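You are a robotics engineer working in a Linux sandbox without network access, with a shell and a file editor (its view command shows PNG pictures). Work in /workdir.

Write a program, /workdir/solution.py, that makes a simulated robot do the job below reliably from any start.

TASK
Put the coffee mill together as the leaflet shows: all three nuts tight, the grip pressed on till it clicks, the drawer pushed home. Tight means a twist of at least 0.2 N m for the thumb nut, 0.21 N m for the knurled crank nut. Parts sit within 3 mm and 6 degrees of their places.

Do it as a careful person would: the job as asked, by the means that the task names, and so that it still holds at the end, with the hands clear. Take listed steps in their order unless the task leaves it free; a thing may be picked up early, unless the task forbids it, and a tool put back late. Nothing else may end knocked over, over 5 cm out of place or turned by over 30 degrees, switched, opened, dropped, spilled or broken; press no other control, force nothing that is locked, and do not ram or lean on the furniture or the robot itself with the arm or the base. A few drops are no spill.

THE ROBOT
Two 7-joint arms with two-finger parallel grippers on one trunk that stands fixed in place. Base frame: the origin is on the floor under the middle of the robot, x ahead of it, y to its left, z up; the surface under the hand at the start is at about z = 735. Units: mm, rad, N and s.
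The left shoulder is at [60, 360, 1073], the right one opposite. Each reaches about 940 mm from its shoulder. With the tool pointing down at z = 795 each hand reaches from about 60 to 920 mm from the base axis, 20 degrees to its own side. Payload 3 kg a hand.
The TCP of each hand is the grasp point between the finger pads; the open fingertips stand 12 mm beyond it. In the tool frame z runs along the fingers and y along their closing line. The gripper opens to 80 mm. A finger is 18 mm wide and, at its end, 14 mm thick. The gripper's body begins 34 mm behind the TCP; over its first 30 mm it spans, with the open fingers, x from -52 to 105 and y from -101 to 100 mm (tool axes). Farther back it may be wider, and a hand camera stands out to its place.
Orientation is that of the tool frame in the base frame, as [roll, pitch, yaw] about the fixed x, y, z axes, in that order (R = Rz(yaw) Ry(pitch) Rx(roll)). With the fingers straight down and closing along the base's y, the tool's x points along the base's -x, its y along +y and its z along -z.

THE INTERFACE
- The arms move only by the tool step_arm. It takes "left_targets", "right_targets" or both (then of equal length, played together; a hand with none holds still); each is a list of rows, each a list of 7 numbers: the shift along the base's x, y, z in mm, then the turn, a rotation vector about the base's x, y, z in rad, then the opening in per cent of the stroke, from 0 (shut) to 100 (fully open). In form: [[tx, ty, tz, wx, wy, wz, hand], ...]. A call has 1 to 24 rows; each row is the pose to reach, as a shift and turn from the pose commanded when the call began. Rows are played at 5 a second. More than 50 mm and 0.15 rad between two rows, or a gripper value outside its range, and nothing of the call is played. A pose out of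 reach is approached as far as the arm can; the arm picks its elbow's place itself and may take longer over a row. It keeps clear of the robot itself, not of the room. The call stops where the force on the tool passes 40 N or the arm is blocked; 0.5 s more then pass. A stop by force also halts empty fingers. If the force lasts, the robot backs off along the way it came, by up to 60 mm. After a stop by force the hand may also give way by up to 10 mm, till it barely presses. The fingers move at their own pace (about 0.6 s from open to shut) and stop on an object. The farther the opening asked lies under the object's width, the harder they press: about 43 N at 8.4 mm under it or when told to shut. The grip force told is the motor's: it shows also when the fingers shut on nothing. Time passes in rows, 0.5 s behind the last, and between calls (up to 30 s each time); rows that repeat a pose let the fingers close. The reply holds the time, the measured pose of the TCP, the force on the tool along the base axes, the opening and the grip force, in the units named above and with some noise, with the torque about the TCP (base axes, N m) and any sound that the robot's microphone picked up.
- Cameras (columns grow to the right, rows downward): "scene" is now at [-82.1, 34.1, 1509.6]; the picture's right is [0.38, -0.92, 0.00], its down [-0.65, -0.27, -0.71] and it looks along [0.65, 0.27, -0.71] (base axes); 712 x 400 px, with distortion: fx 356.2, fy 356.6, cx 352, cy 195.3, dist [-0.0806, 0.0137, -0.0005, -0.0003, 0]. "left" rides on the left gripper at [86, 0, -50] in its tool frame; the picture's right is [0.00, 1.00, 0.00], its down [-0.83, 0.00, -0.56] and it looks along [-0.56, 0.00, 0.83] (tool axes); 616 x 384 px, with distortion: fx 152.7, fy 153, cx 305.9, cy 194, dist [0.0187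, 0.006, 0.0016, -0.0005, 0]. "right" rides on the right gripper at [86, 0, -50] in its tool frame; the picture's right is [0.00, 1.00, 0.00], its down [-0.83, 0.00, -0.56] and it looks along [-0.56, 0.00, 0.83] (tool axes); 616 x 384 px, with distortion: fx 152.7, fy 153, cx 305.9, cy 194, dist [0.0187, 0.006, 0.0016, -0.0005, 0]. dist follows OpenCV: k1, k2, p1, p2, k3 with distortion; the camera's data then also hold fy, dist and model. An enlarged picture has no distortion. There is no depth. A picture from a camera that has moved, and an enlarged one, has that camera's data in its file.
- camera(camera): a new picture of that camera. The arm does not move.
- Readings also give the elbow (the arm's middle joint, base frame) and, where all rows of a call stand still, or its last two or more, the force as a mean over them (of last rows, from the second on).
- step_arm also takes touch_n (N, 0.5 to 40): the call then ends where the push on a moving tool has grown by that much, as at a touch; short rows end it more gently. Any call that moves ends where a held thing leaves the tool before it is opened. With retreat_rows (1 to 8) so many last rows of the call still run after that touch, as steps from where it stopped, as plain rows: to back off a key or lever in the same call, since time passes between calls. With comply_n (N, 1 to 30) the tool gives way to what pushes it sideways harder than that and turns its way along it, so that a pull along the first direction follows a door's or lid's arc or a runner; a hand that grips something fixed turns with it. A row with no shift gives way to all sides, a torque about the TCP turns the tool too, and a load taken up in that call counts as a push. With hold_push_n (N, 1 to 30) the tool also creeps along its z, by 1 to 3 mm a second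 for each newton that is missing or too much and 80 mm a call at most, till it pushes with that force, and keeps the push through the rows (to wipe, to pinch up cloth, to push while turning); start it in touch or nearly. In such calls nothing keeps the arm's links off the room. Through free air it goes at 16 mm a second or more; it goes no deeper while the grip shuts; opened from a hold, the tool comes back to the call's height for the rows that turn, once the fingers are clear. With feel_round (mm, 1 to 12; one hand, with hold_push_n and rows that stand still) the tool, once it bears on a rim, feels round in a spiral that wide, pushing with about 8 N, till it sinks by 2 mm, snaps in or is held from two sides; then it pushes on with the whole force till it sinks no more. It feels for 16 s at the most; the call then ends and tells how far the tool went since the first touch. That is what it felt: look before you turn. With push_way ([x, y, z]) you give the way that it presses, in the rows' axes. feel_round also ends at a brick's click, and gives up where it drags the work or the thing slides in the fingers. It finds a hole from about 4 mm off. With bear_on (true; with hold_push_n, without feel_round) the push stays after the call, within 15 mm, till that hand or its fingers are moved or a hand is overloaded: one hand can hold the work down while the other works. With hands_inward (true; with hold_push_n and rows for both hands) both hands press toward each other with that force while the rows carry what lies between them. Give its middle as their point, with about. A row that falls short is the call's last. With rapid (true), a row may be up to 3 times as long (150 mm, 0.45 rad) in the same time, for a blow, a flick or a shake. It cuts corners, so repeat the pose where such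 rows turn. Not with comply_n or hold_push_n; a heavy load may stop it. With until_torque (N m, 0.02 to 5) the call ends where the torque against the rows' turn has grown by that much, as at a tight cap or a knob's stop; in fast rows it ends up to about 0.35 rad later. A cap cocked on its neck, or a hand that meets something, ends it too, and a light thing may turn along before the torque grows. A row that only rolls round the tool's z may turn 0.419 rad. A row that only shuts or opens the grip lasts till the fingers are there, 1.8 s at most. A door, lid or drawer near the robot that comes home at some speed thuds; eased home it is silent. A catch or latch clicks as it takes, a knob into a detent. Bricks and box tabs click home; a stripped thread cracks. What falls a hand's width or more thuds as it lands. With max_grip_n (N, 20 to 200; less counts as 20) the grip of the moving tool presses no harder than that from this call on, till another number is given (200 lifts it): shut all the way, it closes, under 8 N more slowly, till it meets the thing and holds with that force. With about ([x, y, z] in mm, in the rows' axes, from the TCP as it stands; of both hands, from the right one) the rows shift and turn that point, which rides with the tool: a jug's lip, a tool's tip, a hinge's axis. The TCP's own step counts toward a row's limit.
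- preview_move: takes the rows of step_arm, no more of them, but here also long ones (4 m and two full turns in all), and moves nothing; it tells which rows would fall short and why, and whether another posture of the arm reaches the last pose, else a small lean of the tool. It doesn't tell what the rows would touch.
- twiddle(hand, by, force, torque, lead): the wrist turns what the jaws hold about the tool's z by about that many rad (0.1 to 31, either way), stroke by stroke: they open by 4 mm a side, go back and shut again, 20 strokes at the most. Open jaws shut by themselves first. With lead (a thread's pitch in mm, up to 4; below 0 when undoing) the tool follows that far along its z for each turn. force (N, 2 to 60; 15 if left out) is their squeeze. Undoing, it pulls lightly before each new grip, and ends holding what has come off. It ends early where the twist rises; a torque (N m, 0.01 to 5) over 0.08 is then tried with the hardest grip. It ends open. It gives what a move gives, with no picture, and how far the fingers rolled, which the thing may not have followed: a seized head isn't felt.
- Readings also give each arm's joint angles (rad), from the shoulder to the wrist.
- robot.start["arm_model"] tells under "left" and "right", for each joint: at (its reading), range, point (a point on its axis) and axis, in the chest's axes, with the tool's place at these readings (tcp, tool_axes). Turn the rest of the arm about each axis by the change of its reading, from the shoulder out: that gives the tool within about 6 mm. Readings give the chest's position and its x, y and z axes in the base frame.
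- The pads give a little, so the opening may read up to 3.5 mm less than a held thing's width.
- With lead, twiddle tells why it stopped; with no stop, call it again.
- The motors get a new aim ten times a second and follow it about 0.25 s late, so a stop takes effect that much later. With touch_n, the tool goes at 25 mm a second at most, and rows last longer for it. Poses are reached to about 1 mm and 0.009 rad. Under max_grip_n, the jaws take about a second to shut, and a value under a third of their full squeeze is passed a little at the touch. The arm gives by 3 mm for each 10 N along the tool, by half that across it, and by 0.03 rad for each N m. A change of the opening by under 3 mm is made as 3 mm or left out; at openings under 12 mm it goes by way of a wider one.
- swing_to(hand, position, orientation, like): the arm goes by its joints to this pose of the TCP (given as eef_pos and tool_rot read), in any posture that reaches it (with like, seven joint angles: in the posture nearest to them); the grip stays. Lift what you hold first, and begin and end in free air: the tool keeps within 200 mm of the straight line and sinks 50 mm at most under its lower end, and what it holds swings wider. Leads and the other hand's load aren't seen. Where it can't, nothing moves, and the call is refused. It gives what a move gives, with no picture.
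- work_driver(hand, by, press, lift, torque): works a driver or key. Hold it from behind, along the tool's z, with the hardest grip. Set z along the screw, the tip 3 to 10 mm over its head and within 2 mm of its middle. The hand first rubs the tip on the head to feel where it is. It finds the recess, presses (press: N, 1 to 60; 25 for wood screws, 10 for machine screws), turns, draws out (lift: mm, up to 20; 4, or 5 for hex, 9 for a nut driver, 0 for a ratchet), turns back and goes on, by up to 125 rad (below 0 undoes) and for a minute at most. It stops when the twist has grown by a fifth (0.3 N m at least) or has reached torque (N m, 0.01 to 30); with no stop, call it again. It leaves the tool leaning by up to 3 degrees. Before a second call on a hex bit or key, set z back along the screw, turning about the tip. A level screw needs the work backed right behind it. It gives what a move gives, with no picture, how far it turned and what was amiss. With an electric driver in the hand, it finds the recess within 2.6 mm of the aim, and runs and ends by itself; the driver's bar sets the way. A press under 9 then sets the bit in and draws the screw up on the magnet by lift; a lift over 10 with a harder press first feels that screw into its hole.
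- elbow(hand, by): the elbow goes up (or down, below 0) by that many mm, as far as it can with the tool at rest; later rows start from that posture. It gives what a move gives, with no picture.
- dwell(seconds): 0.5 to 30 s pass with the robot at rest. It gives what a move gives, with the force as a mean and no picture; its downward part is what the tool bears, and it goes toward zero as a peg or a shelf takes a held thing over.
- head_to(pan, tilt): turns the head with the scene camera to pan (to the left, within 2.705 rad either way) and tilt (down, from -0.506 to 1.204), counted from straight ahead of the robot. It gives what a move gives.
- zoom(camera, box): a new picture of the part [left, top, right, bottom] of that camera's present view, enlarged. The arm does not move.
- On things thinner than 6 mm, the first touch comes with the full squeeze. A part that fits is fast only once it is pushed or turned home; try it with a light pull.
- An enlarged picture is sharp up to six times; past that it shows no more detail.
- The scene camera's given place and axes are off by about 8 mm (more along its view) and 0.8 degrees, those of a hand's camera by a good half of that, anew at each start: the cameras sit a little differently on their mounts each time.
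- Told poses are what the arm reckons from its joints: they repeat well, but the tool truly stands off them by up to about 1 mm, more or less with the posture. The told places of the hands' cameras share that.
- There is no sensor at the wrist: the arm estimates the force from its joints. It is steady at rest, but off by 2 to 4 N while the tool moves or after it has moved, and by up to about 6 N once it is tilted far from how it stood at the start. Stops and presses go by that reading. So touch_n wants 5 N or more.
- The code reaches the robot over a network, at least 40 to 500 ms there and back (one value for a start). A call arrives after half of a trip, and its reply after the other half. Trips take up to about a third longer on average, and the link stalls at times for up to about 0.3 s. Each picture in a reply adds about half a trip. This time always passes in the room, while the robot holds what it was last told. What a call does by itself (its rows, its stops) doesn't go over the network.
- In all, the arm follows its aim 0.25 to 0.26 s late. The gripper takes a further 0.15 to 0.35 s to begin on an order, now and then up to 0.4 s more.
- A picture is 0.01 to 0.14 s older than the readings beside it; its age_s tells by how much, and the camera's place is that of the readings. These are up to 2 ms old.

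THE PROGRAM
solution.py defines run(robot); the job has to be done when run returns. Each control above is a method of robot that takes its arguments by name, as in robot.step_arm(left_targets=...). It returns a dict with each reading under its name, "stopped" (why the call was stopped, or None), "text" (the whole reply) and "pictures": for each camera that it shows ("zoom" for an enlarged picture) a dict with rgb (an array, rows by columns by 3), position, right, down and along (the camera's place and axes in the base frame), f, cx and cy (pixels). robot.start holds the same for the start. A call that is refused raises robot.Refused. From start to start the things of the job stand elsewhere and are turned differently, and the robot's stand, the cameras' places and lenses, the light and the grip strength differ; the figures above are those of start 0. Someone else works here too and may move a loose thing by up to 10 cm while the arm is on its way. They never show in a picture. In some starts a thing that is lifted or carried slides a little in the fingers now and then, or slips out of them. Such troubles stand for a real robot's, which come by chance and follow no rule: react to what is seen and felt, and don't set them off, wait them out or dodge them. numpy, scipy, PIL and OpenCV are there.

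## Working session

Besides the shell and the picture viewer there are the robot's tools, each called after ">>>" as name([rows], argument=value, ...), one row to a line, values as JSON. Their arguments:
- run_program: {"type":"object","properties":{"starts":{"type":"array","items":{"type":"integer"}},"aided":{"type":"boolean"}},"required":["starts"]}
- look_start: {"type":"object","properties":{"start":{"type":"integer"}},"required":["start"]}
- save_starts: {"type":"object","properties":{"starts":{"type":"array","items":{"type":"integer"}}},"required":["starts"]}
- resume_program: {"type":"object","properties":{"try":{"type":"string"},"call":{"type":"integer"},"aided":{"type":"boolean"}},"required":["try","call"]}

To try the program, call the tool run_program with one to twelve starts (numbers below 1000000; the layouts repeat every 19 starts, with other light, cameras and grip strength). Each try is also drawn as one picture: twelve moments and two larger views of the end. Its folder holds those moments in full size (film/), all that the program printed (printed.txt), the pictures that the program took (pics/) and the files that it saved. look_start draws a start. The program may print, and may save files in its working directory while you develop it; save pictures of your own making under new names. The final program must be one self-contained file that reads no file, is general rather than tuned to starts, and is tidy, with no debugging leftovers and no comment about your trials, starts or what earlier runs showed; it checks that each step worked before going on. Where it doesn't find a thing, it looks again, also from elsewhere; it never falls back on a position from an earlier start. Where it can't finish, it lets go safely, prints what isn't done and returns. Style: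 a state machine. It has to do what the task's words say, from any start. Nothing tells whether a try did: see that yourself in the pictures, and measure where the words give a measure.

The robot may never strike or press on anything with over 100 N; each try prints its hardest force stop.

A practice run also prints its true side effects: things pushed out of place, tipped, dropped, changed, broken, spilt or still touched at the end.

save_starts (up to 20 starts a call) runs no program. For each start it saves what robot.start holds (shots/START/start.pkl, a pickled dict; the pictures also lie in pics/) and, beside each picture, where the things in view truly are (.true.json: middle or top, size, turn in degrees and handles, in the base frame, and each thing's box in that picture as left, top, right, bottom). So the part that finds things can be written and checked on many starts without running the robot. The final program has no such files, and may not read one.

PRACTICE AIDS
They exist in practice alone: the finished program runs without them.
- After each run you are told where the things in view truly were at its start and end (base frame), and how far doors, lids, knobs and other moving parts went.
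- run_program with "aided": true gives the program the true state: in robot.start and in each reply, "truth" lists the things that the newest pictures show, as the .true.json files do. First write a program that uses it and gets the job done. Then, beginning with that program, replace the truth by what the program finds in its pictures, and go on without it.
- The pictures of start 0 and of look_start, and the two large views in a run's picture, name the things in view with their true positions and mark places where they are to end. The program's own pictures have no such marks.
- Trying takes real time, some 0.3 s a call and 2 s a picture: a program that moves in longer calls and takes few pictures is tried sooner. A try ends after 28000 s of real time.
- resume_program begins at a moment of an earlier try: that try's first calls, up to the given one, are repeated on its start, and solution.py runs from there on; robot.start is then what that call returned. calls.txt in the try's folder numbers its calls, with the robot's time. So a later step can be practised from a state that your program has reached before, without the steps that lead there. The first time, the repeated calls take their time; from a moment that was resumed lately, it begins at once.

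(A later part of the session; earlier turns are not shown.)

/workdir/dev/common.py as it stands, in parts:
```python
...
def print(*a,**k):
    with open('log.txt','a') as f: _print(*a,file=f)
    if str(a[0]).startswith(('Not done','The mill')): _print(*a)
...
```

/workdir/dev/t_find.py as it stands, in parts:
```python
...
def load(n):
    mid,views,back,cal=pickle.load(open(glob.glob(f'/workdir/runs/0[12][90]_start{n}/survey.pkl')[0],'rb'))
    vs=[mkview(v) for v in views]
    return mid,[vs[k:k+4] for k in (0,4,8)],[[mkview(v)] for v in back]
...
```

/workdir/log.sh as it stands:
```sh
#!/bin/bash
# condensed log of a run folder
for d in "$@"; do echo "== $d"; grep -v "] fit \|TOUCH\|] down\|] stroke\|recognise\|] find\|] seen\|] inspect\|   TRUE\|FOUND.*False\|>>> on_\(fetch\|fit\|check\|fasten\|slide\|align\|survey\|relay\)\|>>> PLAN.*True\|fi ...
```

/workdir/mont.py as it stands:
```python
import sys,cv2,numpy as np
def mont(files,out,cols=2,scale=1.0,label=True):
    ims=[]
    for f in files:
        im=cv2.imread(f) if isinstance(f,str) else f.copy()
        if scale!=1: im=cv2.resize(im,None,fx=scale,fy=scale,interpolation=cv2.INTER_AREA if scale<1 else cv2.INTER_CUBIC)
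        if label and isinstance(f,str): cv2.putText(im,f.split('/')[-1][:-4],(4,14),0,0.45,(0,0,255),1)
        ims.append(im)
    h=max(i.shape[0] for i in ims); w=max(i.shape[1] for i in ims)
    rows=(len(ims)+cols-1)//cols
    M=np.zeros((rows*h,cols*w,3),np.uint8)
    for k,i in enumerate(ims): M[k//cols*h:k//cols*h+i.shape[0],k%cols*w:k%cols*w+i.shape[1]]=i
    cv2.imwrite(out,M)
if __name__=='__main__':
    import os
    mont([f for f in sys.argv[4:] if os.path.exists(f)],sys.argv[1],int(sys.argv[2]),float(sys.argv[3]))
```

```bash
cd /workdir && python3 mont.py /tmp/m.png 2 0.8 runs/044_start30/o355_confirm_crank.jpg runs/044_start30/o389_confirm_crank.jpg runs/044_start30/o406_confirm_crank.jpg runs/044_start30/o422_confirm_crank.jpg; grep "\[406\]\|\[422\]" runs/044_start30/log.txt | cut -c1-150; cat dev/t_ident.py
```

```text
   [406] fit crank [556.11 191.38 742.49] yaw -127.80 tilt [-91.07   3.07] share 0.75 | moved [ 0.69  0.59 -0.61] yaw -1.17 tilt [-0.58 -0.51]
   [406] fit crank [556.11 191.23 742.5 ] yaw -127.81 tilt [-91.07   3.06] share 0.81 | moved [ 0.11 -0.01  0.1 ] yaw -0.00 tilt [0.   0.01]
   [406] fit crank [556.04 191.47 742.51] yaw -127.79 tilt [-91.07   3.07] share 0.70 | moved [-0.03 -0.02 -0.11] yaw 0.00 tilt [ 0.   -0.01]
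   [406] confirm crank 0.25 0.15104364956387903 lean 91 [556.11 191.38 742.49] yaw -127.80 tilt [-91.07   3.07]
   [406] fit crank [556.05 191.22 742.24] yaw -129.13 tilt [-87.58   1.5 ] share 0.64 | moved [ 0.4   1.99 -0.56] yaw -1.66 tilt [ 1.11 -0.68]
   [406] fit crank [556.19 191.06 742.22] yaw -129.12 tilt [-87.58   1.5 ] share 0.60 | moved [0.03 0.02 0.21] yaw 0.00 tilt [-0. -0.]
   [406] fit crank [556.02 191.28 742.23] yaw -129.12 tilt [-87.58   1.5 ] share 0.69 | moved [-0.03  0.01 -0.07] yaw 0.00 tilt [ 0. -0.]
   [406] confirm crank 0.28 0.1461475576900284 lean 88 [556.05 191.22 742.24] yaw -129.13 tilt [-87.58   1.5 ]
   [406] fit crank [555.81 191.62 741.64] yaw -37.24 tilt [ 120.84 -123.82] share 0.54 | moved [-0.17  0.12  2.04] yaw 0.63 tilt [-1.06 -3.76]
   [406] fit crank [554.55 190.63 734.61] yaw -128.84 tilt [-0.01  0.  ] share 0.50 | moved [0.54 0.78 0.02] yaw -0.42 tilt [-0.01  0.  ]
   [406] fit crank [556.4  192.43 748.64] yaw 33.56 tilt [  27.71 -169.35] share 0.40 | moved [-0.13 -1.11 -1.11] yaw -0.67 tilt [-1.25 -1.45]
   [406] fit crank [555.8  191.62 741.64] yaw -37.24 tilt [ 120.84 -123.82] share 0.66 | moved [0.   0.01 0.  ] yaw -0.00 tilt [ 0. -0.]
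   [406] fit crank [555.8  191.66 741.63] yaw -37.26 tilt [ 120.86 -123.79] share 0.39 | moved [-0.03  0.02  0.01] yaw 0.00 tilt [-0. -0.]
   [406] confirm crank -0.36 0.7618366673525846 lean 173 [555.81 191.62 741.64] yaw -37.24 tilt [ 120.84 -123.82]
   [406] fit crank [554.51 190.65 734.62] yaw -128.84 tilt [-0.01  0.  ] share 0.48 | moved [ 0.01 -0.05  0.01] yaw -0.00 tilt [-0.  0.]
   [406] fit crank [554.57 190.61 734.61] yaw -128.84 tilt [-0.01  0.  ] share 0.50 | moved [ 0.    0.03 -0.  ] yaw 0.00 tilt [-0.  0.]
   [406] confirm crank 0.31 0 lean 0 [554.55 190.63 734.61] yaw -128.84 tilt [-0.01  0.  ]
   [406] fit crank [556.41 192.42 748.64] yaw 33.54 tilt [  27.74 -169.35] share 0.40 | moved [ 0.   -0.01  0.  ] yaw -0.01 tilt [-0. -0.]
   [406] fit crank [556.4  192.44 748.64] yaw 33.56 tilt [  27.7  -169.36] share 0.39 | moved [-0.01  0.01 -0.  ] yaw 0.01 tilt [-0.  0.]
   [406] confirm crank 0.25 0 lean 172 [556.4  192.43 748.64] yaw 33.56 tilt [  27.71 -169.35]
   [406] fit crank [553.87 191.96 735.95] yaw -128.64 tilt [-13.62  -6.27] share 0.44 | moved [-1.02  0.24  1.28] yaw -0.08 tilt [-0.34  3.42]
   [406] fit crank [557.55 190.98 734.74] yaw -129.25 tilt [0.01 0.  ] share 0.47 | moved [0.17 0.32 0.16] yaw -1.35 tilt [0.01 0.  ]
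   [406] fit crank [558.27 193.19 746.84] yaw 28.12 tilt [  35.83 -165.56] share 0.50 | moved [-0.43  0.47  0.67] yaw -0.63 tilt [-2.16  0.63]
   [406] fit crank [553.87 191.95 735.95] yaw -128.64 tilt [-13.62  -6.26] share 0.53 | moved [0.01 0.01 0.  ] yaw 0.00 tilt [-0.  0.]
   [406] fit crank [553.82 191.99 735.97] yaw -128.65 tilt [-13.61  -6.27] share 0.35 | moved [ 0.01 -0.06  0.  ] yaw -0.01 tilt [0. 0.]
   [406] confirm crank 0.16 0.07558808651961803 lean 15 [553.87 191.96 735.95] yaw -128.64 tilt [-13.62  -6.27]
   [406] fit crank [557.51 191.05 734.78] yaw -129.25 tilt [0.01 0.  ] share 0.45 | moved [-0.03 -0.08  0.04] yaw -0.01 tilt [ 0. -0.]
   [406] fit crank [557.63 190.96 734.73] yaw -129.25 tilt [0.01 0.  ] share 0.48 | moved [-0.03  0.07 -0.02] yaw 0.00 tilt [ 0. -0.]
   [406] confirm crank 0.18 0 lean 0 [557.55 190.98 734.74] yaw -129.25 tilt [0.01 0.  ]
   [406] fit crank [558.31 193.14 746.8 ] yaw 28.10 tilt [  35.87 -165.55] share 0.47 | moved [ 0.01 -0.07  0.03] yaw -0.00 tilt [-0. -0.]
   [406] fit crank [558.24 193.26 746.84] yaw 28.12 tilt [  35.83 -165.56] share 0.51 | moved [-0.03  0.07 -0.01] yaw 0.01 tilt [-0.  0.]
   [406] confirm crank 0.33 0 lean 169 [558.27 193.19 746.84] yaw 28.12 tilt [  35.83 -165.56]
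   [406] fit crank [552.64 188.51 732.47] yaw -129.30 tilt [-10.4  -11.39] share 0.45 | moved [-1.07 -0.67 -0.11] yaw 0.42 tilt [-3.51  0.9 ]
   [406] fit crank [556.44 189.8  734.56] yaw -129.22 tilt [ 0.01 -0.  ] share 0.46 | moved [ 0.01 -0.28 -0.03] yaw -0.96 tilt [ 0.01 -0.  ]
   [406] fit crank [557.38 191.63 748.2 ] yaw 26.44 tilt [  38.12 -166.77] share 0.50 | moved [-0.18  0.67 -0.68] yaw -0.61 tilt [-1.9  -1.03]
   [406] fit crank [552.74 188.46 732.45] yaw -129.29 tilt [-10.4  -11.39] share 0.47 | moved [-0.02  0.11 -0.  ] yaw 0.01 tilt [-0. -0.]
   [406] fit crank [552.54 188.57 732.5 ] yaw -129.30 tilt [-10.4  -11.39] share 0.40 | moved [ 0.02 -0.11 -0.  ] yaw -0.00 tilt [0. 0.]
   [406] confirm crank -0.07 0.3312822559140462 lean 15 [552.64 188.51 732.47] yaw -129.30 tilt [-10.4  -11.39]
   [406] fit crank [556.4  189.82 734.58] yaw -129.22 tilt [ 0.01 -0.  ] share 0.48 | moved [ 0.   -0.04  0.02] yaw -0.00 tilt [ 0. -0.]
   [406] fit crank [556.43 189.81 734.56] yaw -129.22 tilt [ 0.01 -0.  ] share 0.45 | moved [ 0.   -0.01 -0.  ] yaw 0.00 tilt [0. 0.]
   [406] confirm crank 0.19 0 lean 0 [556.44 189.8  734.56] yaw -129.22 tilt [ 0.01 -0.  ]
   [406] fit crank [557.43 191.59 748.18] yaw 26.42 tilt [  38.16 -166.76] share 0.49 | moved [-0.01 -0.06  0.02] yaw -0.00 tilt [-0. -0.]
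   [406] fit crank [557.33 191.64 748.22] yaw 26.44 tilt [  38.12 -166.77] share 0.50 | moved [ 0.02  0.05 -0.01] yaw 0.00 tilt [-0.  0.]
   [406] confirm crank 0.35 0 lean 171 [557.38 191.63 748.2 ] yaw 26.44 tilt [  38.12 -166.77]
   CONFIRM [406] crank 0.35 lean 171 [532. 159. 741.]
   [422] fit crank [556.47 192.18 742.39] yaw -126.27 tilt [-88.8    6.31] share 0.71 | moved [ 0.05  0.9  -0.45] yaw 0.83 tilt [1.66 0.03]
   [422] fit crank [556.44 192.06 742.38] yaw -126.27 tilt [-88.8    6.31] share 0.75 | moved [0.11 0.01 0.06] yaw -0.00 tilt [-0.  0.]
   [422] fit crank [556.45 192.23 742.4 ] yaw -126.27 tilt [-88.8    6.31] share 0.65 | moved [-0.03 -0.01 -0.04] yaw 0.00 tilt [ 0. -0.]
   [422] confirm crank 0.19 0.2519939481098466 lean 89 [556.47 192.18 742.39] yaw -126.27 tilt [-88.8    6.31]
   [422] fit crank [556.41 192.17 742.19] yaw -126.32 tilt [-88.76   6.23] share 0.73 | moved [ 0.04 -0.29 -0.19] yaw 0.37 tilt [ 1.79 -0.08]
   [422] fit crank [556.38 192.03 742.18] yaw -126.33 tilt [-88.76   6.23] share 0.76 | moved [0.13 0.01 0.06] yaw -0.00 tilt [-0.  0.]
   [422] fit crank [556.4  192.22 742.2 ] yaw -126.32 tilt [-88.76   6.23] share 0.66 | moved [-0.03 -0.01 -0.04] yaw -0.00 tilt [0. 0.]
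   [422] confirm crank 0.18 0.2601137442563716 lean 89 [556.41 192.17 742.19] yaw -126.32 tilt [-88.76   6.23]
   [422] fit crank [553.37 190.93 739.67] yaw -19.15 tilt [  98.52 -135.63] share 0.56 | moved [0.43 0.4  2.61] yaw -0.16 tilt [-2.67 -0.67]
   [422] fit crank [552.88 190.06 734.73] yaw -128.19 tilt [-0.01 -0.  ] share 0.40 | moved [-0.73  1.85  0.14] yaw -1.67 tilt [-0.01 -0.  ]
   [422] fit crank [554.08 191.08 748.32] yaw 24.83 tilt [  41.5  -165.77] share 0.37 | moved [-0.42 -2.21 -0.84] yaw 0.34 tilt [-2.29 -0.9 ]
   [422] fit crank [553.37 190.91 739.65] yaw -19.15 tilt [  98.52 -135.63] share 0.61 | moved [ 0.01 -0.02  0.02] yaw 0.00 tilt [ 0. -0.]
   [422] fit crank [553.3  190.97 739.69] yaw -19.15 tilt [  98.52 -135.63] share 0.49 | moved [ 0.01  0.08 -0.  ] yaw 0.00 tilt [-0.  0.]
   [422] confirm crank -0.08 0.5058776424596999 lean 168 [553.37 190.93 739.67] yaw -19.15 tilt [  98.52 -135.63]
   [422] fit crank [552.89 190.11 734.74] yaw -128.19 tilt [-0.01 -0.01] share 0.41 | moved [-0.05 -0.02  0.02] yaw -0.00 tilt [-0. -0.]
   [422] fit crank [552.96 189.91 734.72] yaw -128.19 tilt [-0.01 -0.  ] share 0.39 | moved [ 0.07  0.16 -0.01] yaw 0.01 tilt [-0.  0.]
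   [422] confirm crank 0.28 0 lean 0 [552.88 190.06 734.73] yaw -128.19 tilt [-0.01 -0.  ]
   [422] fit crank [554.08 191.09 748.33] yaw 24.82 tilt [  41.52 -165.76] share 0.42 | moved [-0.01  0.01 -0.02] yaw -0.00 tilt [-0. -0.]
   [422] fit crank [554.24 190.95 748.28] yaw 24.84 tilt [  41.5  -165.77] share 0.33 | moved [ 0.01 -0.2   0.03] yaw -0.00 tilt [ 0. -0.]
   [422] confirm crank 0.27 0 lean 171 [554.08 191.08 748.32] yaw 24.83 tilt [  41.5  -165.77]
   [422] fit crank [556.41 188.01 752.26] yaw -131.51 tilt [-7.96 12.93] share 0.52 | moved [-0.82 -0.26  0.98] yaw 0.74 tilt [-0.76 -1.56]
   [422] fit crank [555.34 186.99 734.52] yaw -131.33 tilt [-0.  0.] share 0.38 | moved [-0.5  -2.   -0.06] yaw 1.10 tilt [-0.  0.]
   [422] fit crank [556.99 189.21 747.82] yaw 29.28 tilt [  31.79 -167.53] share 0.44 | moved [-1.48  2.27 -0.51] yaw -3.29 tilt [-1.22 -0.41]
   [422] fit crank [556.45 188.02 752.26] yaw -131.52 tilt [-7.96 12.92] share 0.53 | moved [-0.04  0.03  0.  ] yaw -0.01 tilt [ 0. -0.]
   [422] fit crank [556.39 188.02 752.27] yaw -131.50 tilt [-7.96 12.93] share 0.50 | moved [ 0.   -0.02  0.01] yaw 0.01 tilt [-0.  0.]
   [422] confirm crank 0.19 0.13376571971612067 lean 15 [556.41 188.01 752.26] yaw -131.51 tilt [-7.96 12.93]
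   [422] fit crank [555.27 187.04 734.56] yaw -131.33 tilt [-0.  0.] share 0.38 | moved [ 0.01 -0.09  0.04] yaw -0.00 tilt [ 0. -0.]
   [422] fit crank [555.27 187.13 734.52] yaw -131.33 tilt [-0.  0.] share 0.35 | moved [-0.06 -0.15  0.  ] yaw -0.00 tilt [ 0. -0.]
   [422] confirm crank 0.21 0 lean 0 [555.34 186.99 734.52] yaw -131.33 tilt [-0.  0.]
   [422] fit crank [557.03 189.23 747.82] yaw 29.28 tilt [  31.78 -167.54] share 0.43 | moved [-0.04 -0.02 -0.01] yaw 0.00 tilt [0. 0.]
   [422] fit crank [556.9  189.24 747.84] yaw 29.27 tilt [  31.79 -167.53] share 0.43 | moved [ 0.03  0.09 -0.01] yaw -0.00 tilt [-0. -0.]
   [422] confirm crank 0.29 0 lean 171 [556.99 189.21 747.82] yaw 29.28 tilt [  31.79 -167.53]
   [422] fit crank [553.4  192.07 733.24] yaw -127.51 tilt [-7.69 -7.72] share 0.51 | moved [-1.28 -0.13 -0.63] yaw -0.22 tilt [-0.76  2.5 ]
   [422] fit crank [556.28 192.74 734.58] yaw -127.77 tilt [-0.   -0.01] share 0.45 | moved [-0.12  0.08 -0.  ] yaw -0.78 tilt [-0.   -0.01]
   [422] fit crank [557.51 194.45 747.28] yaw -6.70 tilt [  83.54 -146.21] share 0.36 | moved [-0.56 -0.04  0.19] yaw -0.27 tilt [-5.77  0.32]
   [422] fit crank [553.41 192.06 733.24] yaw -127.51 tilt [-7.68 -7.72] share 0.59 | moved [-0.    0.02 -0.  ] yaw -0.00 tilt [ 0. -0.]
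   [422] fit crank [553.35 192.11 733.25] yaw -127.51 tilt [-7.69 -7.72] share 0.47 | moved [-0.   -0.07 -0.  ] yaw -0.00 tilt [-0. -0.]
   [422] confirm crank 0.15 0.20105429812344178 lean 11 [553.4  192.07 733.24] yaw -127.51 tilt [-7.69 -7.72]
   [422] fit crank [556.21 192.75 734.59] yaw -127.78 tilt [-0.   -0.01] share 0.39 | moved [ 0.03 -0.05  0.01] yaw -0.00 tilt [ 0. -0.]
   [422] fit crank [556.27 192.76 734.59] yaw -127.77 tilt [-0.   -0.01] share 0.44 | moved [-0.01 -0.01  0.01] yaw 0.00 tilt [-0. -0.]
   [422] confirm crank 0.21 0 lean 0 [556.28 192.74 734.58] yaw -127.77 tilt [-0.   -0.01]
   [422] fit crank [557.44 194.52 747.32] yaw -6.70 tilt [  83.54 -146.21] share 0.42 | moved [-0.    0.11 -0.02] yaw 0.01 tilt [-0.  0.]
   [422] fit crank [557.67 194.33 747.24] yaw -6.71 tilt [  83.57 -146.2 ] share 0.40 | moved [-0.   -0.2   0.02] yaw -0.01 tilt [ 0. -0.]
   [422] confirm crank 0.25 0 lean 168 [557.51 194.45 747.28] yaw -6.70 tilt [  83.54 -146.21]
   [422] fit crank [488.58 107.65 749.02] yaw 52.10 tilt [15.86  9.06] share 0.38 | moved [ 1.42 -0.03 -4.13] yaw -0.02 tilt [ 0.36 -4.52]
   [422] fit crank [491.76 109.27 734.63] yaw 52.76 tilt [-0.  0.] share 0.31 | moved [1.66 2.13 0.04] yaw -0.60 tilt [-0.  0.]
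   [422] fit crank [489.55 108.6  747.95] yaw -96.27 tilt [ -50.41 -163.28] share 0.39 | moved [ 1.55 -3.51 -0.13] yaw 4.12 tilt [ 2.01 -1.01]
   [422] fit crank [488.57 107.64 749.01] yaw 52.10 tilt [15.86  9.06] share 0.44 | moved [-0.02 -0.   -0.01] yaw 0.00 tilt [-0.  0.]
   [422] fit crank [488.61 107.66 749.01] yaw 52.10 tilt [15.86  9.06] share 0.30 | moved [ 0.02 -0.02  0.  ] yaw -0.00 tilt [ 0. -0.]
   [422] confirm crank 0.12 0.05 lean 18 [488.58 107.65 749.02] yaw 52.10 tilt [15.86  9.06]
   [422] fit crank [491.66 109.36 734.66] yaw 52.77 tilt [-0. -0.] share 0.30 | moved [0.01 0.14 0.04] yaw 0.01 tilt [-0. -0.]
   [422] fit crank [491.75 109.27 734.64] yaw 52.76 tilt [-0.  0.] share 0.32 | moved [-0.01  0.01  0.01] yaw 0.00 tilt [-0. -0.]
   [422] confirm crank 0.19 0 lean 0 [491.76 109.27 734.63] yaw 52.76 tilt [-0.  0.]
   [422] fit crank [489.63 108.5  747.91] yaw -96.25 tilt [ -50.46 -163.27] share 0.35 | moved [-0.02  0.13  0.04] yaw 0.01 tilt [ 0. -0.]
   [422] fit crank [489.52 108.64 747.96] yaw -96.27 tilt [ -50.42 -163.28] share 0.49 | moved [ 0.01 -0.05  0.  ] yaw 0.00 tilt [ 0. -0.]
   [422] confirm crank 0.32 0 lean 171 [489.55 108.6  747.95] yaw -96.27 tilt [ -50.41 -163.28]
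   CONFIRM [422] crank 0.32 lean 171 [516. 140. 741.]
exec(open('/workdir/dev/base.py').read())
import glob,re,ast
note=lambda *a:None
def events(d):
    truth=None; fs=sorted(glob.glob(d+'/f[0-9]*.pkl'),key=lambda p:int(re.search(r'/f(\d+)_',p)[1])); ns=[int(re.search(r'/f(\d+)_',p)[1]) for p in fs]
    for l in open(d+'/log.txt'):
        if 'SPOT ' in l and 'TRUE' in l: truth=ast.literal_eval(l.split('TRUE')[1].strip())
        m=re.search(r'CONFIRM \[(\d+)\] (\w+) ([-\d.]+) lean (\d+) \[(.*)\]',l)
        if m and int(m[1]) in ns:
            i=ns.index(int(m[1])); yield fs[i-1],fs[i],m[2],float(m[3]),int(m[4]),np.array(m[5].split(),float),truth
def ident(kind,first,second,point):
    shape=SHAPES[kind]; reach=np.linalg.norm(np.ptp(shape.ends,axis=0))/2; spot=np.r_[point[:2],TABLE]
    fits=recognise(kind,spot,[first],14,1)[:3]
    if all(s<0.65 for s,_ in fits): fits+=recognise(kind,spot,[first],8+reach/2,2,leaning=True)[:3]
    if max(s for s,_ in fits)<0.3: return 0,fits[0][1]
    return confirm(kind,[T for s,T in fits if s>0.29],first,second)
if __name__=='__main__':
  kinds=sys.argv[1].split(',')
  for d in sys.argv[2:]:
    last=None
    for a,b,kind,s0,l0,p,truth in events(d):
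        if kind not in kinds or last is not None and np.linalg.norm(p-last)<4: continue
        last=p; t=min(truth or [([0,0,0],0,0)],key=lambda t:np.linalg.norm(p-t[0])); t0=time.time()
        s,T=ident(kind,loadfit(a)[1],loadfit(b)[1],p); m=middle_of(SHAPES[kind],T)
        print(b[5:],f'old {s0:.2f}/{l0} new {s:.2f}/{np.degrees(tilt_of(T)):.0f} z{m[2]:.0f} true {t[2]} z{t[0][2]:.0f} off {np.linalg.norm((m-t[0])[:2]):.0f} {time.time()-t0:.0f}s',flush=True)
```

View /tmp/m.png

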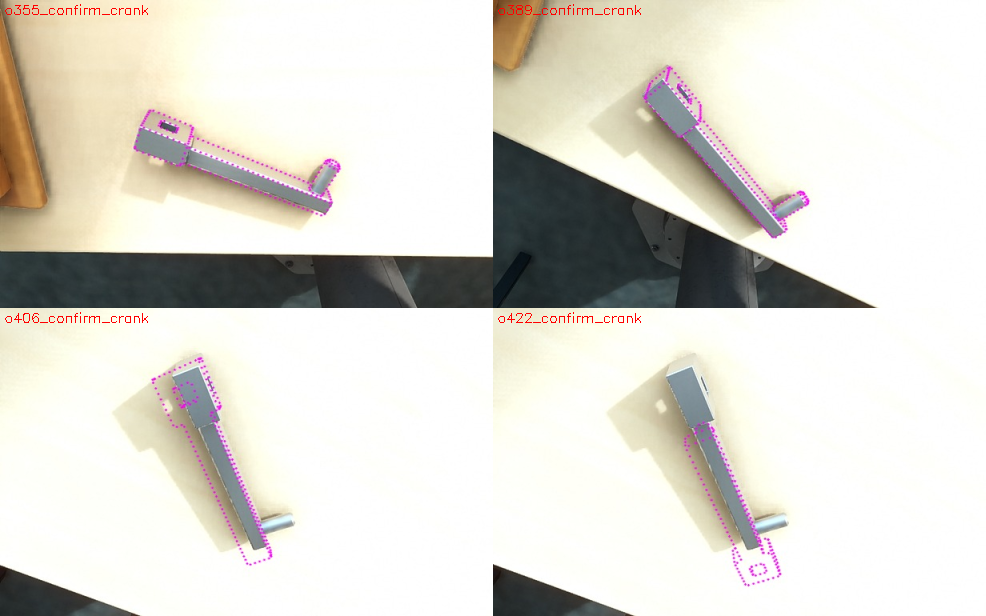

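```bash
cd /workdir && cat src/c_zfind.py
```

```text
# ---------------------------------------------------------------- finding things on the table

# The heights of each thing's level edges, and the angle after which it looks the same again.
LEVELS = dict(leaflet=(0, 88), case=(DECK,), drawer=(37.5,), hopper=(45,), bridge=(10,), stand=(BLOCK,),
              crank=(10,), ring=(27,), thumb=(BLOCK,), grip=(24.6,), knurled=(16,))
PERIODS = dict(leaflet=2 * PI, case=PI, drawer=2 * PI, bridge=PI, stand=PI / 2, crank=2 * PI, ring=PI, spindle=PI / 2)
# Bounds on how much lighter, redder and yellower than the table round it a small part looks (logarithms).
TINTS = dict(thumb=((-1.4, -0.15, 0.02), (0.3, 0.24, 3)), knurled=((-5, -1, -1), (-0.4, 0.1, 0.18)),
             grip=((-1.3, 0.08, 0.18), (-0.1, 0.6, 0.8)), ring=((-5, -1, -1), (-0.2, 0.2, 0.25)),
             bridge=((-5, -1, -1), (-0.15, 0.05, 0.06)))
# The likeness in two views from which on a part counts as recognised.
SURE = dict(ring=0.38, spindle=0.33, hopper=0.5, bridge=0.52, thumb=0.42, crank=0.4, knurled=0.4, grip=0.42, drawer=0.45)
# The tilt at which a round part lies on its side.
LYING = dict(ring=PI / 2, spindle=1.65, hopper=1.15, thumb=PI / 2, knurled=PI / 2, grip=1.33)
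# The faces, by the ways they point, on which any other part may come to lie.
FACES = dict(bridge=((0, 1, 0),), crank=((0, 1, 0), (0, -1, 0), (0, 0, 1)), drawer=((1, 0, 0), (-1, 0, 0), (0, 1, 0), (0, 0, 1)))
ON_TABLE = (5, 5, 0.5, 0.003, 0.003, 0.1)
TIPPED = (5, 5, 0.7, 0.04, 0.04, 0.1)
LEANING = (5, 5, 1.5, 0.15, 0.15, 0.15)
CAMERA_PLAY = (0.25, 0.25, 0.25, 0.001, 0.001, 0.001)
XY = np.eye(3)[:2]


def kind_of(name):
    return name.rstrip("12")


def heading_of(T):
    return np.arctan2(T[1, 0], T[0, 0])


def tipped(T):
    return tilt_of(T) > 0.6


def grounded(shape, T, level=0.0):
    return raised(T, level - apply(T, shape.skin)[:, 2].min())


def middle_of(shape, T):
    return apply(T, shape.ends.mean(0))


def spins(kind, T):
    """The turns to try for a part whose round body does not show its heading."""
    return [about(T, (0, 0, a)) for a in np.arange(0, PERIODS[kind] if kind in ("ring", "spindle") else 0.01, 0.1)]


def settle(shape, T, views, reaches=(8, 5, 4, 3, 2.5)):
    """Refines the pose of a thing that rests on something level."""
    return refine(shape, T, views, TIPPED if tipped(T) else ON_TABLE, pose(middle_of(shape, T)), reaches)


class Chart:
    """Pictures laid together on level planes over a rectangle of the table; `stations` groups them by viewpoint."""

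    CELL = 2.0

    def __init__(self, stations, low, high):
        self.stations, self.views, self.fields = stations, sum(stations, []), {}
        self.cells = np.dstack(np.meshgrid(*[np.arange(a, b, self.CELL) for a, b in zip(low, high)], [TABLE]))
        self.allowed = np.ones(self.cells.shape[:2], bool)

    def table_top(self):
        """The corners of the table's top, as far as it is seen: it lies between the sharpest steps in lightness."""
        light = np.max([sample(view.image, view.project(self.cells)).sum(2) for view in self.views], 0)
        dim, ends = 0.4 * np.median(light), []
        light[light == 0] = dim
        for strip, places in ((light.T, self.cells[0, :, 0]), (light[:, :light.shape[1] // 2], self.cells[:, 0, 1])):
            profile = np.pad(np.percentile(strip, 70, 1), 3, constant_values=dim)
            steps, half = profile[6:] - profile[:-6], len(places) // 2
            ends.append((places[steps[:half].argmax()] + 10, places[half + steps[half:].argmin()] - 10))
        return np.array(list(product(*ends)))[[0, 1, 3, 2]]

    def explain(self, shape, T):
        """Takes a known thing out of the pictures, and its place out of the search."""
        self.fields = {}
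        self.allowed &= inside_by(cv2.convexHull(apply(T, shape.skin)[:, :2].astype(np.float32))[:, 0], self.cells) < -5
        for view in self.views:
            view.blinds.append((shape, T))

    def field(self, level):
        if level not in self.fields:
            size = 2 * np.array(self.cells.shape[1::-1])
            total, count = np.zeros((*size[::-1], 2), np.float32), np.full((*size[::-1], 1), 1e-3, np.float32)
            corner = self.cells[0, 0] + (-self.CELL / 4, -self.CELL / 4, level)
            plane = np.array([(self.CELL / 2, 0, 0, 0), (0, self.CELL / 2, 0, 0), (*corner, 1)]).T
            for view in self.views:
                image = cv2.warpPerspective(np.dstack([view.rgb, view.unhidden()]), view.matrix @ plane, size,
                                            flags=cv2.INTER_LINEAR | cv2.WARP_INVERSE_MAP)
                seen = cv2.erode(image[..., 3], np.ones((9, 9)))
                x, y, w, h = cv2.boundingRect(seen)
                part = np.s_[y:y + h, x:x + w]
                if w:
                    total[part] += edge_field(image[part][..., :3], 1.4) * seen[part][..., None]
                    count[part] += seen[part][..., None]
            self.fields[level] = cv2.resize(cv2.GaussianBlur(total / count, (0, 0), 1.2), size // 2, interpolation=cv2.INTER_AREA)
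        return self.fields[level]

    def match(self, edges, level):
        """For each cell, how well the edges at one level of a part that stands there agree with the pictures."""
        edges = edges[abs(edges[:, 2] - level) < 2.3]
        spots = np.round(edges[:, :2] / self.CELL).astype(int)
        half = abs(spots).max(0)
        stencil = np.zeros((*(2 * half[::-1] + 1), 2), np.float32)
        np.add.at(stencil, tuple((spots + half).T[::-1]), -doubled(edges[:, 3:5]) / len(edges))
        return sum(cv2.filter2D(self.field(level)[..., k], -1, stencil[..., k], borderType=cv2.BORDER_CONSTANT) for k in (0, 1))

    def peaks(self, score, apart, count):
        score, found = np.where(self.allowed, score, 0), []
        while len(found) < count and score.max() > 0:
            found.append(np.unravel_index(score.argmax(), score.shape))
            score[np.linalg.norm(self.cells - self.cells[found[-1]], axis=2) < apart] = 0
        return found

    def clutter(self, count):
        """The places with the most edges that no known thing explains."""
        density = cv2.GaussianBlur(np.linalg.norm(self.field(8), axis=2) * self.allowed, (0, 0), 5)
        return [self.cells[at] for at in self.peaks(density - 0.07, 35, count)]

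    def guesses(self, kind, count):
        """The likeliest poses of an upright thing."""
        shape = SHAPES[kind]
        edges = shape.outline(np.array([0, 0, 1e4]), 1.0)
        edges = edges[abs(edges[:, 5]) < 0.1]
        yaws = np.arange(0, 1e-3 if kind == "ring" else PERIODS.get(kind, 1e-3), 3.6 / abs(shape.ends[:, :2]).max())
        best, turn = np.zeros((2, *self.allowed.shape))
        for yaw in yaws[np.sin(yaws) < -0.6] if kind == "leaflet" else yaws:
            score = np.prod([self.match(carry(flat(yaw=yaw), edges), level).clip(0) for level in LEVELS[kind]], 0)
            turn, best = np.where(score > best, yaw, turn), np.maximum(best, score)
        return [flat(*self.cells[at], turn[at]) for at in self.peaks(best, min(6 + 0.6 * shape.ends[1, 0], 30), count)]

    def fit(self, kind, T):
        """The likeness and the pose of an upright thing near a guess, from the station that shows it best."""
        shape, fits = SHAPES[kind], [(0.0, T)]
        turns = spins(kind, T)
        if kind == "leaflet":
            T = search(shape, T, self.views, T[:3, :2].T * [[1], [0.1]], 110, 3)[0]
        for station in self.stations:
            views = [view for view in station if view.inside(view.project(apply(T, shape.skin))).mean() > 0.1]
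            if views:
                found = settle(shape, search(shape, T, views, XY, 8, 1, turns)[0], views, (4, 3, 2.5))[0]
                fits.append((likeness(shape, found, views) * tinted(kind, found, views), found))
        return max(fits, key=lambda fit: fit[0])

    def find(self, names, count, spots=()):
        """The names and poses of upright things, also tried at these spots; the best fits take their places first."""
        names, found = list(names), []
        fits = [(*self.fit(kind, T), kind) for kind in dict.fromkeys(map(kind_of, names))
                for T in self.guesses(kind, count) + [flat(*spot) for spot in spots]]
        for score, T, kind in sorted(fits, key=lambda fit: -fit[0]):
            name = next((name for name in names if kind_of(name) == kind), None)
            free = self.allowed.flat[np.linalg.norm(self.cells - middle_of(SHAPES[kind], T), axis=2).argmin()]
            if name and free and score > (0.33 if kind == "leaflet" else 0.5):
                note(f"find {kind} {score:.2f} True", T)
                names.remove(name)
                found.append((name, T))
                self.explain(SHAPES[kind], T)
        return found


def likeness(shape, T, views):
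    """The mean agreement of a thing's outline with the pictures' edges; a mere glimpse counts for less."""
    total, count = 0, len(shape.outline(apply(inv(T), views[0].T[:3, 3]), 2.0))
    seen = 0
    for view in views:
        E = view.outline(shape, T, 2.0)
        if len(E):
            total, seen = total + agreement(view, carry(T, E), np.zeros((1, 3)), 1)[0], seen + len(E)
    return total / max(seen, 0.7 * count)


def laid_on(shape, down):
    """The turn in which a thing comes to rest if it is set down with this direction of it pointing down."""
    planes = ConvexHull(shape.skin - shape.skin.mean(0)).equations
    for _ in range(20):
        down = planes[(planes[:, :3] @ down / -planes[:, 3]).argmax(), :3]
    return rot(unit(np.cross(down, (1e-6, 0, -1))) * np.arccos(np.clip(-down[2], -1, 1)))


def resting_poses(kind, leaning=False):
    """The ways in which a part may rest by itself, or lean on something, with its middle over the origin."""
    shape = SHAPES[kind]
    if leaning and kind in LYING:
        tilts = (0.25, 0.45, 0.7, 1.0, 1.3, 1.5, 1.8) if kind == "spindle" else (0.4, 0.8, 1.2, 1.9, 2.3, 2.7)
        turns = [rot((0, tilt, 0)) for tilt in tilts]
    elif leaning:
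        turns = [rot(side * axis) for side in (-1, 1) for axis in np.diag((0.4, 0.22, 0))[:2]]
    elif kind in LYING:
        rolls = PI / 2 + np.linspace(-0.7, 0.7, 5) if kind == "ring" else [0]
        turns = [rot((0, LYING[kind], 0)) @ rot((0, 0, roll)) for roll in rolls] + [np.eye(3), rot((PI, 0, 0))] * (kind != "spindle")
    else:
        turns = [np.eye(3)] + [laid_on(shape, face) for face in FACES[kind]]
    poses = [grounded(shape, pose(turn=turn) @ pose(-shape.ends.mean(0))) for turn in turns]
    return poses + [flat(z=BLOCK)] * (kind == "spindle" and not leaning)


def recognise(kind, spot, views, span, grain, leaning=False):
    """The likeness and the pose of a part near a spot, for each way it may rest or lean there; the best come first."""
    shape, fits = SHAPES[kind], []
    views = [view for view in views if view.inside(view.project(spot), -20)]
    for rest in resting_poses(kind, leaning) if views else ():
        period = 2 * PI if abs(rest[2, 2]) < 0.999 else PERIODS.get(kind, 1e-3)
        step = min(1.5 * grain / abs(apply(rest, shape.skin)[:, :2]).max(), 0.25)
        turns = [about(flat(*spot), (0, 0, yaw)) for yaw in np.arange(0, period, step)]
        for start in search(shape, flat(*spot) @ rest, views, XY, span, grain, turns)[:2]:
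            T = refine(shape, start, views, LEANING, pose(middle_of(shape, start)))[0] if leaning else settle(shape, start, views)[0]
            fits.append((likeness(shape, T, views) * tinted(kind, T, views), T))
            note(f"recognise {kind} {fits[-1][0]:.2f} {likeness(shape, T, views):.2f} {tint(kind, T, views)} lean {np.degrees(tilt_of(T)):.0f}", T)
    return sorted(fits, key=lambda fit: -fit[0])


def confirm(kind, guesses, first, second):
    """The likeness and the pose of the guess from one view that a view from another side bears out best."""
    shape, views, fits = SHAPES[kind], [first, second], []
    for T in guesses:
        ray = unit(first.T[:3, 3] - middle_of(shape, T))
        start = search(shape, pose(7 * ray) @ T, [second], (ray, 0 * ray), 12, 1)[0]
        free = refine(shape, start, views, (3, 3, 3, 0.15, 0.15, 0.15), pose(middle_of(shape, start)))[0]
        sunk = max(0, TABLE - 2 - apply(free, shape.skin)[:, 2].min())
        level = [flat(*middle_of(shape, free)[:2], TABLE, heading_of(free) - heading_of(rest)) @ rest
                 for rest in resting_poses(kind) if abs(rest[2, 2]) > 0.97 and abs(T[2, 2]) > 0.9]
        for found, doubt in [(free, 0.05 + sunk / 15)] + [(settle(shape, rest, views)[0], 0) for rest in level]:
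            alone = [refine(shape, found, [view], CAMERA_PLAY, reaches=(6, 3))[0] for view in views]
            fits.append((min(likeness(shape, seen, [view]) for seen, view in zip(alone, views)) - doubt, found))
            note(f"confirm {kind} {fits[-1][0]:.2f} {doubt} lean {np.degrees(tilt_of(found)):.0f}", found)
    return max(fits, key=lambda fit: (fit[0] - 0.25) * sum(len(view.outline(shape, fit[1], 1.0)) for view in views))


def facing(case, stations):
    """The case's pose, turned round if its label and the drawer's opening prove to lie on its other side."""
    lines = [((x, -WALL, 15), (x, -WALL, 47)) for x in (-29.6, 29.6)] + [((x, -WALL, FLOOR), (x, -30, FLOOR)) for x in (-29.6, 29.6)]
    lines += [((-30, -57.8, z), (30, -57.8, z)) for z in (60, 73)] + [((x, -57.8, 60), (x, -57.8, 73)) for x in (-30, 30)]
    shape, marks, vote = SHAPES["case"], np.vstack([segment(*line, 1.5) for line in lines]), 0
    for views in stations:
        square = unit(apply(inv(case), views[0].T[:3, 3]) - (0, 0, 45))[1]
        T, share = settle(shape, search(shape, case @ flat(yaw=PI * (square > 0)), views, XY, 8, 1)[0], views)
        E = carry(T, marks[~shape.hides(marks[:, :3] - (0, 0.3, 0), apply(inv(T), views[0].T[:3, 3]))])
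        for view in views if share > 0.5 and abs(square) > 0.35 else ():
            seen = E[view.inside(view.project(E[:, :3]))]
            if len(seen):
                vote -= square * (agreement(view, seen, np.zeros((1, 3)), 1)[0] - 0.22 * len(seen))
    if abs(vote) < 6:
        raise Trouble("the case's front cannot be told from its back")
    return case if vote > 0 else case @ flat(yaw=PI)


def colour(P, views):
    """The median colour of the pictures at these points, as logarithms of lightness, redness and yellowness."""
    pixels = np.vstack([np.ones((1, 3))] + [sample(view.image, view.project(P)[None])[0][view.inside(view.project(P))] for view in views])
    red, green, blue = np.log(pixels + 5).T
    return np.median([(red + green + blue) / 3, red - green, green - blue], 1)


def tint(kind, T, views):
    shape = SHAPES[kind]
    middle = middle_of(shape, T)
    ring = [(*middle[:2] + 42 * rot((0, 0, a))[0, :2], apply(T, shape.skin)[:, 2].min()) for a in np.arange(0, 2 * PI, 0.1)]
    return colour(middle + 0.8 * (apply(T, shape.skin) - middle), views) - colour(np.array(ring), views)


def tinted(kind, T, views):
    """Whether what lies at a pose has the colour of that part."""
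    if kind not in TINTS:
        return True
    low, high = TINTS[kind]
    found = tint(kind, T, views)
    return bool((found > low).all() and (found < high).all())


def inside_by(corners, P):
    """How far points lie inside a convex polygon."""
    along = unit(np.roll(corners, -1, 0) - corners)
    inward = np.c_[-along[:, 1], along[:, 0]]
    inward *= np.sign(((corners.mean(0) - corners) * inward).sum(1))[:, None]
    return (P[..., :2] @ inward.T - (corners * inward).sum(1)).min(-1)
```

```bash
cd /workdir && N=400 W=260 ./log.sh runs/044_start31 | grep -v "] confirm" | sed -n 1,45p; sed -n '415,440p' runs/044_start31/calls.txt | cut -c1-200; cat dev/e_elbow.py
```

```text
== runs/044_start31
fit: the bridge does not go onto its seat
>>> on_recover bridge t 273.2 w 21.4 call 148
fasten: the thumb is not in its seat
>>> on_recover thumb2 t 802.7 w 41.2 call 347
>>> on_search thumb2 t 809.3 w 51.2 call 349
   ! 419 elbow ['right hand out of reach, approached as far as the arm can: row 1']
   ! 422 step_arm ['right hand out of reach, approached as far as the arm can: row 4 (row 4: joint 7 at its end (1 is at the shoulder); short by 11.0 mm and 0.0 rad)']
   ! 423 step_arm ['right hand out of reach, approached as far as the arm can: row 1 (row 1: joint 7 at its end (1 is at the shoulder); short by 10.0 mm and 0.0 rad)']
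   ! 424 step_arm ['right hand out of reach, approached as far as the arm can: row 1 (row 1: joint 7 at its end (1 is at the shoulder); short by 10.0 mm and 0.0 rad)']
   ! 425 step_arm ['right hand out of reach, approached as far as the arm can: row 1 (row 1: joint 7 at its end (1 is at the shoulder); short by 9.0 mm and 0.0 rad)']
fasten: the right arm did not arrive (it fell short)
>>> on_recover knurled t 1037.0 w 38.0 call 425
   ! 427 step_arm ['right hand out of reach, approached as far as the arm can: row 3 (row 3: joint 6, 7 at its end (1 is at the shoulder); short by 31.0 mm and 0.017 rad)']
   [429] unfolded [-0.925, -0.637, -0.017, 2.47, -0.007, 1.309, -0.939] [ 270.2 -650.7 1149.5] yaw 56.02 tilt [ 84.31 158.81]
   ! 436 step_arm ['right hand out of reach, approached as far as the arm can: row 2 (row 2: joint 3 at its end (1 is at the shoulder); short by 10.0 mm and 0.0 rad)']
fasten: the right arm did not arrive (it fell short)
>>> on_recover knurled t 1073.8 w 38.0 call 436
   ! 438 step_arm ['right hand out of reach, approached as far as the arm can: row 3 (row 3: joint 6, 7 at its end (1 is at the shoulder); short by 21.0 mm and 0.0 rad)']
   [440] unfolded [-0.923, -0.642, -0.016, 2.471, -0.009, 1.309, -0.93] [ 270.3 -649.4 1150.5] yaw -77.27 tilt [-112.04  140.69]
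   ! 447 step_arm ['right hand out of reach, approached as far as the arm can: row 2 (row 2: joint 3 at its end (1 is at the shoulder); short by 11.0 mm and 0.0 rad)']
fasten: the right arm did not arrive (it fell short)
>>> on_recover knurled t 1113.7 w 38.0 call 447
   ! 449 step_arm ['right hand out of reach, approached as far as the arm can: row 3 (row 3: joint 6, 7 at its end (1 is at the shoulder); short by 20.0 mm and 0.0 rad)']
   [451] unfolded [-0.92, -0.641, -0.019, 2.471, -0.012, 1.309, -0.93] [ 269.6 -650.  1150.1] yaw -115.96 tilt [-152.35   95.66]
   ! 459 step_arm ['right hand out of reach, approached as far as the arm can: row 4 (row 4: joint 7 at its end (1 is at the shoulder); short by 10.0 mm and 0.0 rad)']
   ! 460 step_arm ['right hand out of reach, approached as far as the arm can: row 1 (row 1: joint 7 at its end (1 is at the shoulder); short by 9.0 mm and 0.0 rad)']
   ! 461 step_arm ['right hand out of reach, approached as far as the arm can: row 1 (row 1: joint 7 at its end (1 is at the shoulder); short by 8.0 mm and 0.0 rad)']
   ! 462 step_arm ['right hand out of reach, approached as far as the arm can: row 1 (row 1: joint 7 at its end (1 is at the shoulder); short by 8.0 mm and 0.0 rad)']
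fasten: the right arm did not arrive (it fell short)
>>> on_recover knurled t 1159.7 w 38.0 call 462
   ! 464 step_arm ['right hand out of reach, approached as far as the arm can: row 3 (row 3: joint 6, 7 at its end (1 is at the shoulder); short by 31.0 mm and 0.0 rad)']
   [466] unfolded [-0.925, -0.641, -0.016, 2.47, -0.007, 1.311, -0.939] [ 269.6 -649.7 1150. ] yaw 43.51 tilt [ 66.49 167.  ]
   ! 474 step_arm ['right hand out of reach, approached as far as the arm can: row 2 (row 2: joint 3 at its end (1 is at the shoulder); short by 7.0 mm and 0.017 rad)']
fasten: the right arm did not arrive (it fell short)
>>> on_recover knurled t 1200.4 w 38.0 call 474
   ! 476 step_arm ['right hand out of reach, approached as far as the arm can: row 3 (row 3: joint 6, 7 at its end (1 is at the shoulder); short by 21.0 mm and 0.0 rad)']
   [478] unfolded [-0.922, -0.642, -0.017, 2.473, -0.012, 1.307, -0.934] [ 269.7 -649.7 1149.8] yaw 179.97 tilt [-179.79    0.  ]
   ! 486 step_arm ['right hand out of reach, approached as far as the arm can: row 4 (row 4: joint 7 at its end (1 is at the shoulder); short by 11.0 mm and 0.0 rad)']
   ! 487 step_arm ['right hand out of reach, approached as far as the arm can: row 1 (row 1: joint 7 at its end (1 is at the shoulder); short by 10.0 mm and 0.0 rad)']
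   ! 488 step_arm ['right hand out of reach, approached as far as the arm can: row 1 (row 1: joint 7 at its end (1 is at the shoulder); short by 10.0 mm and 0.0 rad)']
   ! 489 step_arm ['right hand out of reach, approached as far as the arm can: row 1 (row 1: joint 7 at its end (1 is at the shoulder); short by 8.0 mm and 0.0 rad)']
fasten: the right arm did not arrive (it fell short)
>>> on_recover knurled t 1244.2 w 38.0 call 489
   ! 491 step_arm ['right hand out of reach, approached as far as the arm can: row 3 (row 3: joint 6, 7 at its end (1 is at the shoulder); short by 31.0 mm and 0.017 rad)']
415 1006.8 s step_arm
416 1007.1 s zoom
417 1008.2 s zoom
418 1019.9 s step_arm
419 1021.9 s elbow
420 1029.9 s step_arm
421 1031.5 s step_arm
422 1033.9 s step_arm
423 1035.0 s step_arm
424 1036.0 s step_arm
425 1037.0 s step_arm
426 1039.7 s step_arm
427 1041.3 s step_arm
428 1043.3 s step_arm
429 1048.5 s swing_to
430 1051.8 s step_arm
431 1052.1 s zoom
432 1053.2 s zoom
433 1064.8 s step_arm
434 1070.9 s step_arm
435 1072.5 s step_arm
436 1073.8 s step_arm
437 1076.5 s step_arm
438 1078.5 s step_arm
439 1081.1 s step_arm
440 1087.0 s swing_to
def run(robot):
    n=which(robot); j=setup(robot,n); rng=np.random.default_rng(5); USE=n in (0,3)
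    def out(a):
        w=apply(a.T,(0,0,-207))-a.shoulder
        return a.sign*(np.array(a.read('elbow'))-a.shoulder)@np.cross((0,0,1),unit(w*(1,1,0)))
    def rep(a,tag): print(tag,a.side[0],'t',j.reading['t'],a.T[:3,3].round(),f'out {out(a):.0f}',np.round(a.read('joint angles'),2))
    def lift(a):
        if USE and abs(out(a))>70:
            T=a.T; j.call('elbow',hand=a.side,by=300); rep(a,f'    elbow off {a.off(T):.1f}')
    Arm.wound=lambda a:False
    for a in j.arms: j.park(a); rep(a,'park'); lift(a)
    last=j.arms[1]
    for k in range(30):
        a=j.arms[k//2%2]
        for _ in range(300):
            T=hold(rng.uniform(420,850),a.sign*rng.uniform(-200,300),TABLE+rng.choice([300,330]),rng.uniform(0,7),rng.choice([0,0.35]))
            if trouble_at(a,T,80,j.cloud(),10,(0,30))<3: break
        try:
            if a is not last: j.park(last); rep(last,'park'); lift(last)
            lift(a); j.travel(a,T); rep(a,'goal'); last=a
        except Trouble as e: print(e); rep(a,'FAIL'); last=a
```

```bash
cd /workdir && python3 - <<'E'
import pickle,numpy as np
np.set_printoptions(precision=3,suppress=True,linewidth=200)
s=pickle.load(open('shots/12/start.pkl','rb'))
for k,v in s['arm_model']['right'].items(): print(k,np.array(v))
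for k,v in s['arm_model']['left'].items(): print(k,np.array(v))
print(s['chest position'],s['chest axes'])
E
grep -l "stroke 0" runs/04[14]_start*/log.txt | head -30; cat dev/t_swivel.py
```

```text
at [ 0.587  0.146  0.083  1.98  -0.014  1.016  0.678]
range [[-2.862  2.862]
 [-1.728  1.728]
 [-2.862  2.862]
 [ 0.105  3.037]
 [-2.862  2.862]
 [-0.576  3.124]
 [-3.648  2.077]]
point [[  60.  -360.     0. ]
 [  60.  -360.     0. ]
 [  98.4 -334.5  312.6]
 [ 162.3 -283.7  300.6]
 [ 451.4  -53.1  168.4]
 [ 451.4  -53.1  168.4]
 [ 520.     2.    61.4]]
axis [[ 0.     0.     1.   ]
 [-0.554  0.833  0.   ]
 [ 0.121  0.081  0.989]
 [-0.62   0.784  0.012]
 [ 0.663  0.532 -0.527]
 [-0.626  0.78  -0.   ]
 [-0.    -0.    -1.   ]]
slides [False False False False False False False]
tcp [520.    2.  -38.6]
tool_axes [[-1.     0.001  0.   ]
 [ 0.001  1.    -0.   ]
 [-0.    -0.    -1.   ]]
at [-0.317 -0.262  0.025  2.475  0.008  0.928 -0.299]
range [[-2.862  2.862]
 [-1.728  1.728]
 [-2.862  2.862]
 [ 0.105  3.037]
 [-2.862  2.862]
 [-0.576  3.124]
 [-3.648  2.077]]
point [[ 60.  360.    0. ]
 [ 60.  360.    0. ]
 [-17.7 334.5 305.2]
 [ 58.7 357.4 326.6]
 [400.  461.4 162.5]
 [400.  461.4 162.5]
 [484.2 487.2  55.6]]
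axis [[ 0.     0.    -1.   ]
 [-0.312  0.95   0.   ]
 [ 0.246  0.081 -0.966]
 [-0.289  0.957  0.006]
 [-0.765 -0.235  0.599]
 [-0.293  0.956 -0.   ]
 [-0.001  0.     1.   ]]
slides [False False False False False False False]
tcp [484.2 487.2 -44.4]
tool_axes [[-1.     0.001 -0.001]
 [ 0.001  1.     0.   ]
 [ 0.001  0.    -1.   ]]
[-0.1, 0.1, 1072.9] [[1.0, 0.0, 0.0], [0.0, 1.0, 0.0], [0.0, 0.0, 1.0]]
runs/041_start27/log.txt
runs/041_start28/log.txt
runs/041_start29/log.txt
runs/041_start34/log.txt
runs/041_start35/log.txt
runs/041_start36/log.txt
runs/041_start37/log.txt
runs/041_start45/log.txt
runs/044_start33/log.txt
runs/044_start38/log.txt
runs/044_start39/log.txt
runs/044_start40/log.txt
runs/044_start41/log.txt
runs/044_start42/log.txt
runs/044_start43/log.txt
runs/044_start44/log.txt
runs/044_start46/log.txt
runs/044_start47/log.txt
exec(open('/workdir/dev/base.py').read())
import glob
for d in sys.argv[1:]:
    print('==',d); last={}
    for p in sorted(glob.glob(d+'/f*.pkl'),key=lambda p:int(p.split('/f')[-1].split('_')[0])):
        try: rd=pickle.load(open(p,'rb'))[-1]
        except Exception: continue
        for s,sg in(('left',1),('right',-1)):
            q=np.array(rd[s+'_joint angles']); P=np.array(rd[s+'_eef_pos'])
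            if s in last and abs(last[s]-q).max()<0.35: continue
            last[s]=q
            T=pose(P,Rotation.from_euler('xyz',rd[s+'_tool_rot']).as_matrix())
            sh=np.array([60,sg*360,1073]); e=np.array(rd[s+'_elbow'])-sh; w=apply(T,(0,0,-207))-sh
            side=np.cross((0,0,1),unit(w*(1,1,0)))
            print(p.split('/')[-1][:12].ljust(12),s[0],P.round(),'bear',f'{sg*np.degrees(np.arctan2(w[1],w[0])):4.0f} out {sg*e@side:4.0f} lean {np.degrees(tilt_of(T@DOWN)):3.0f}',q.round(2))
```

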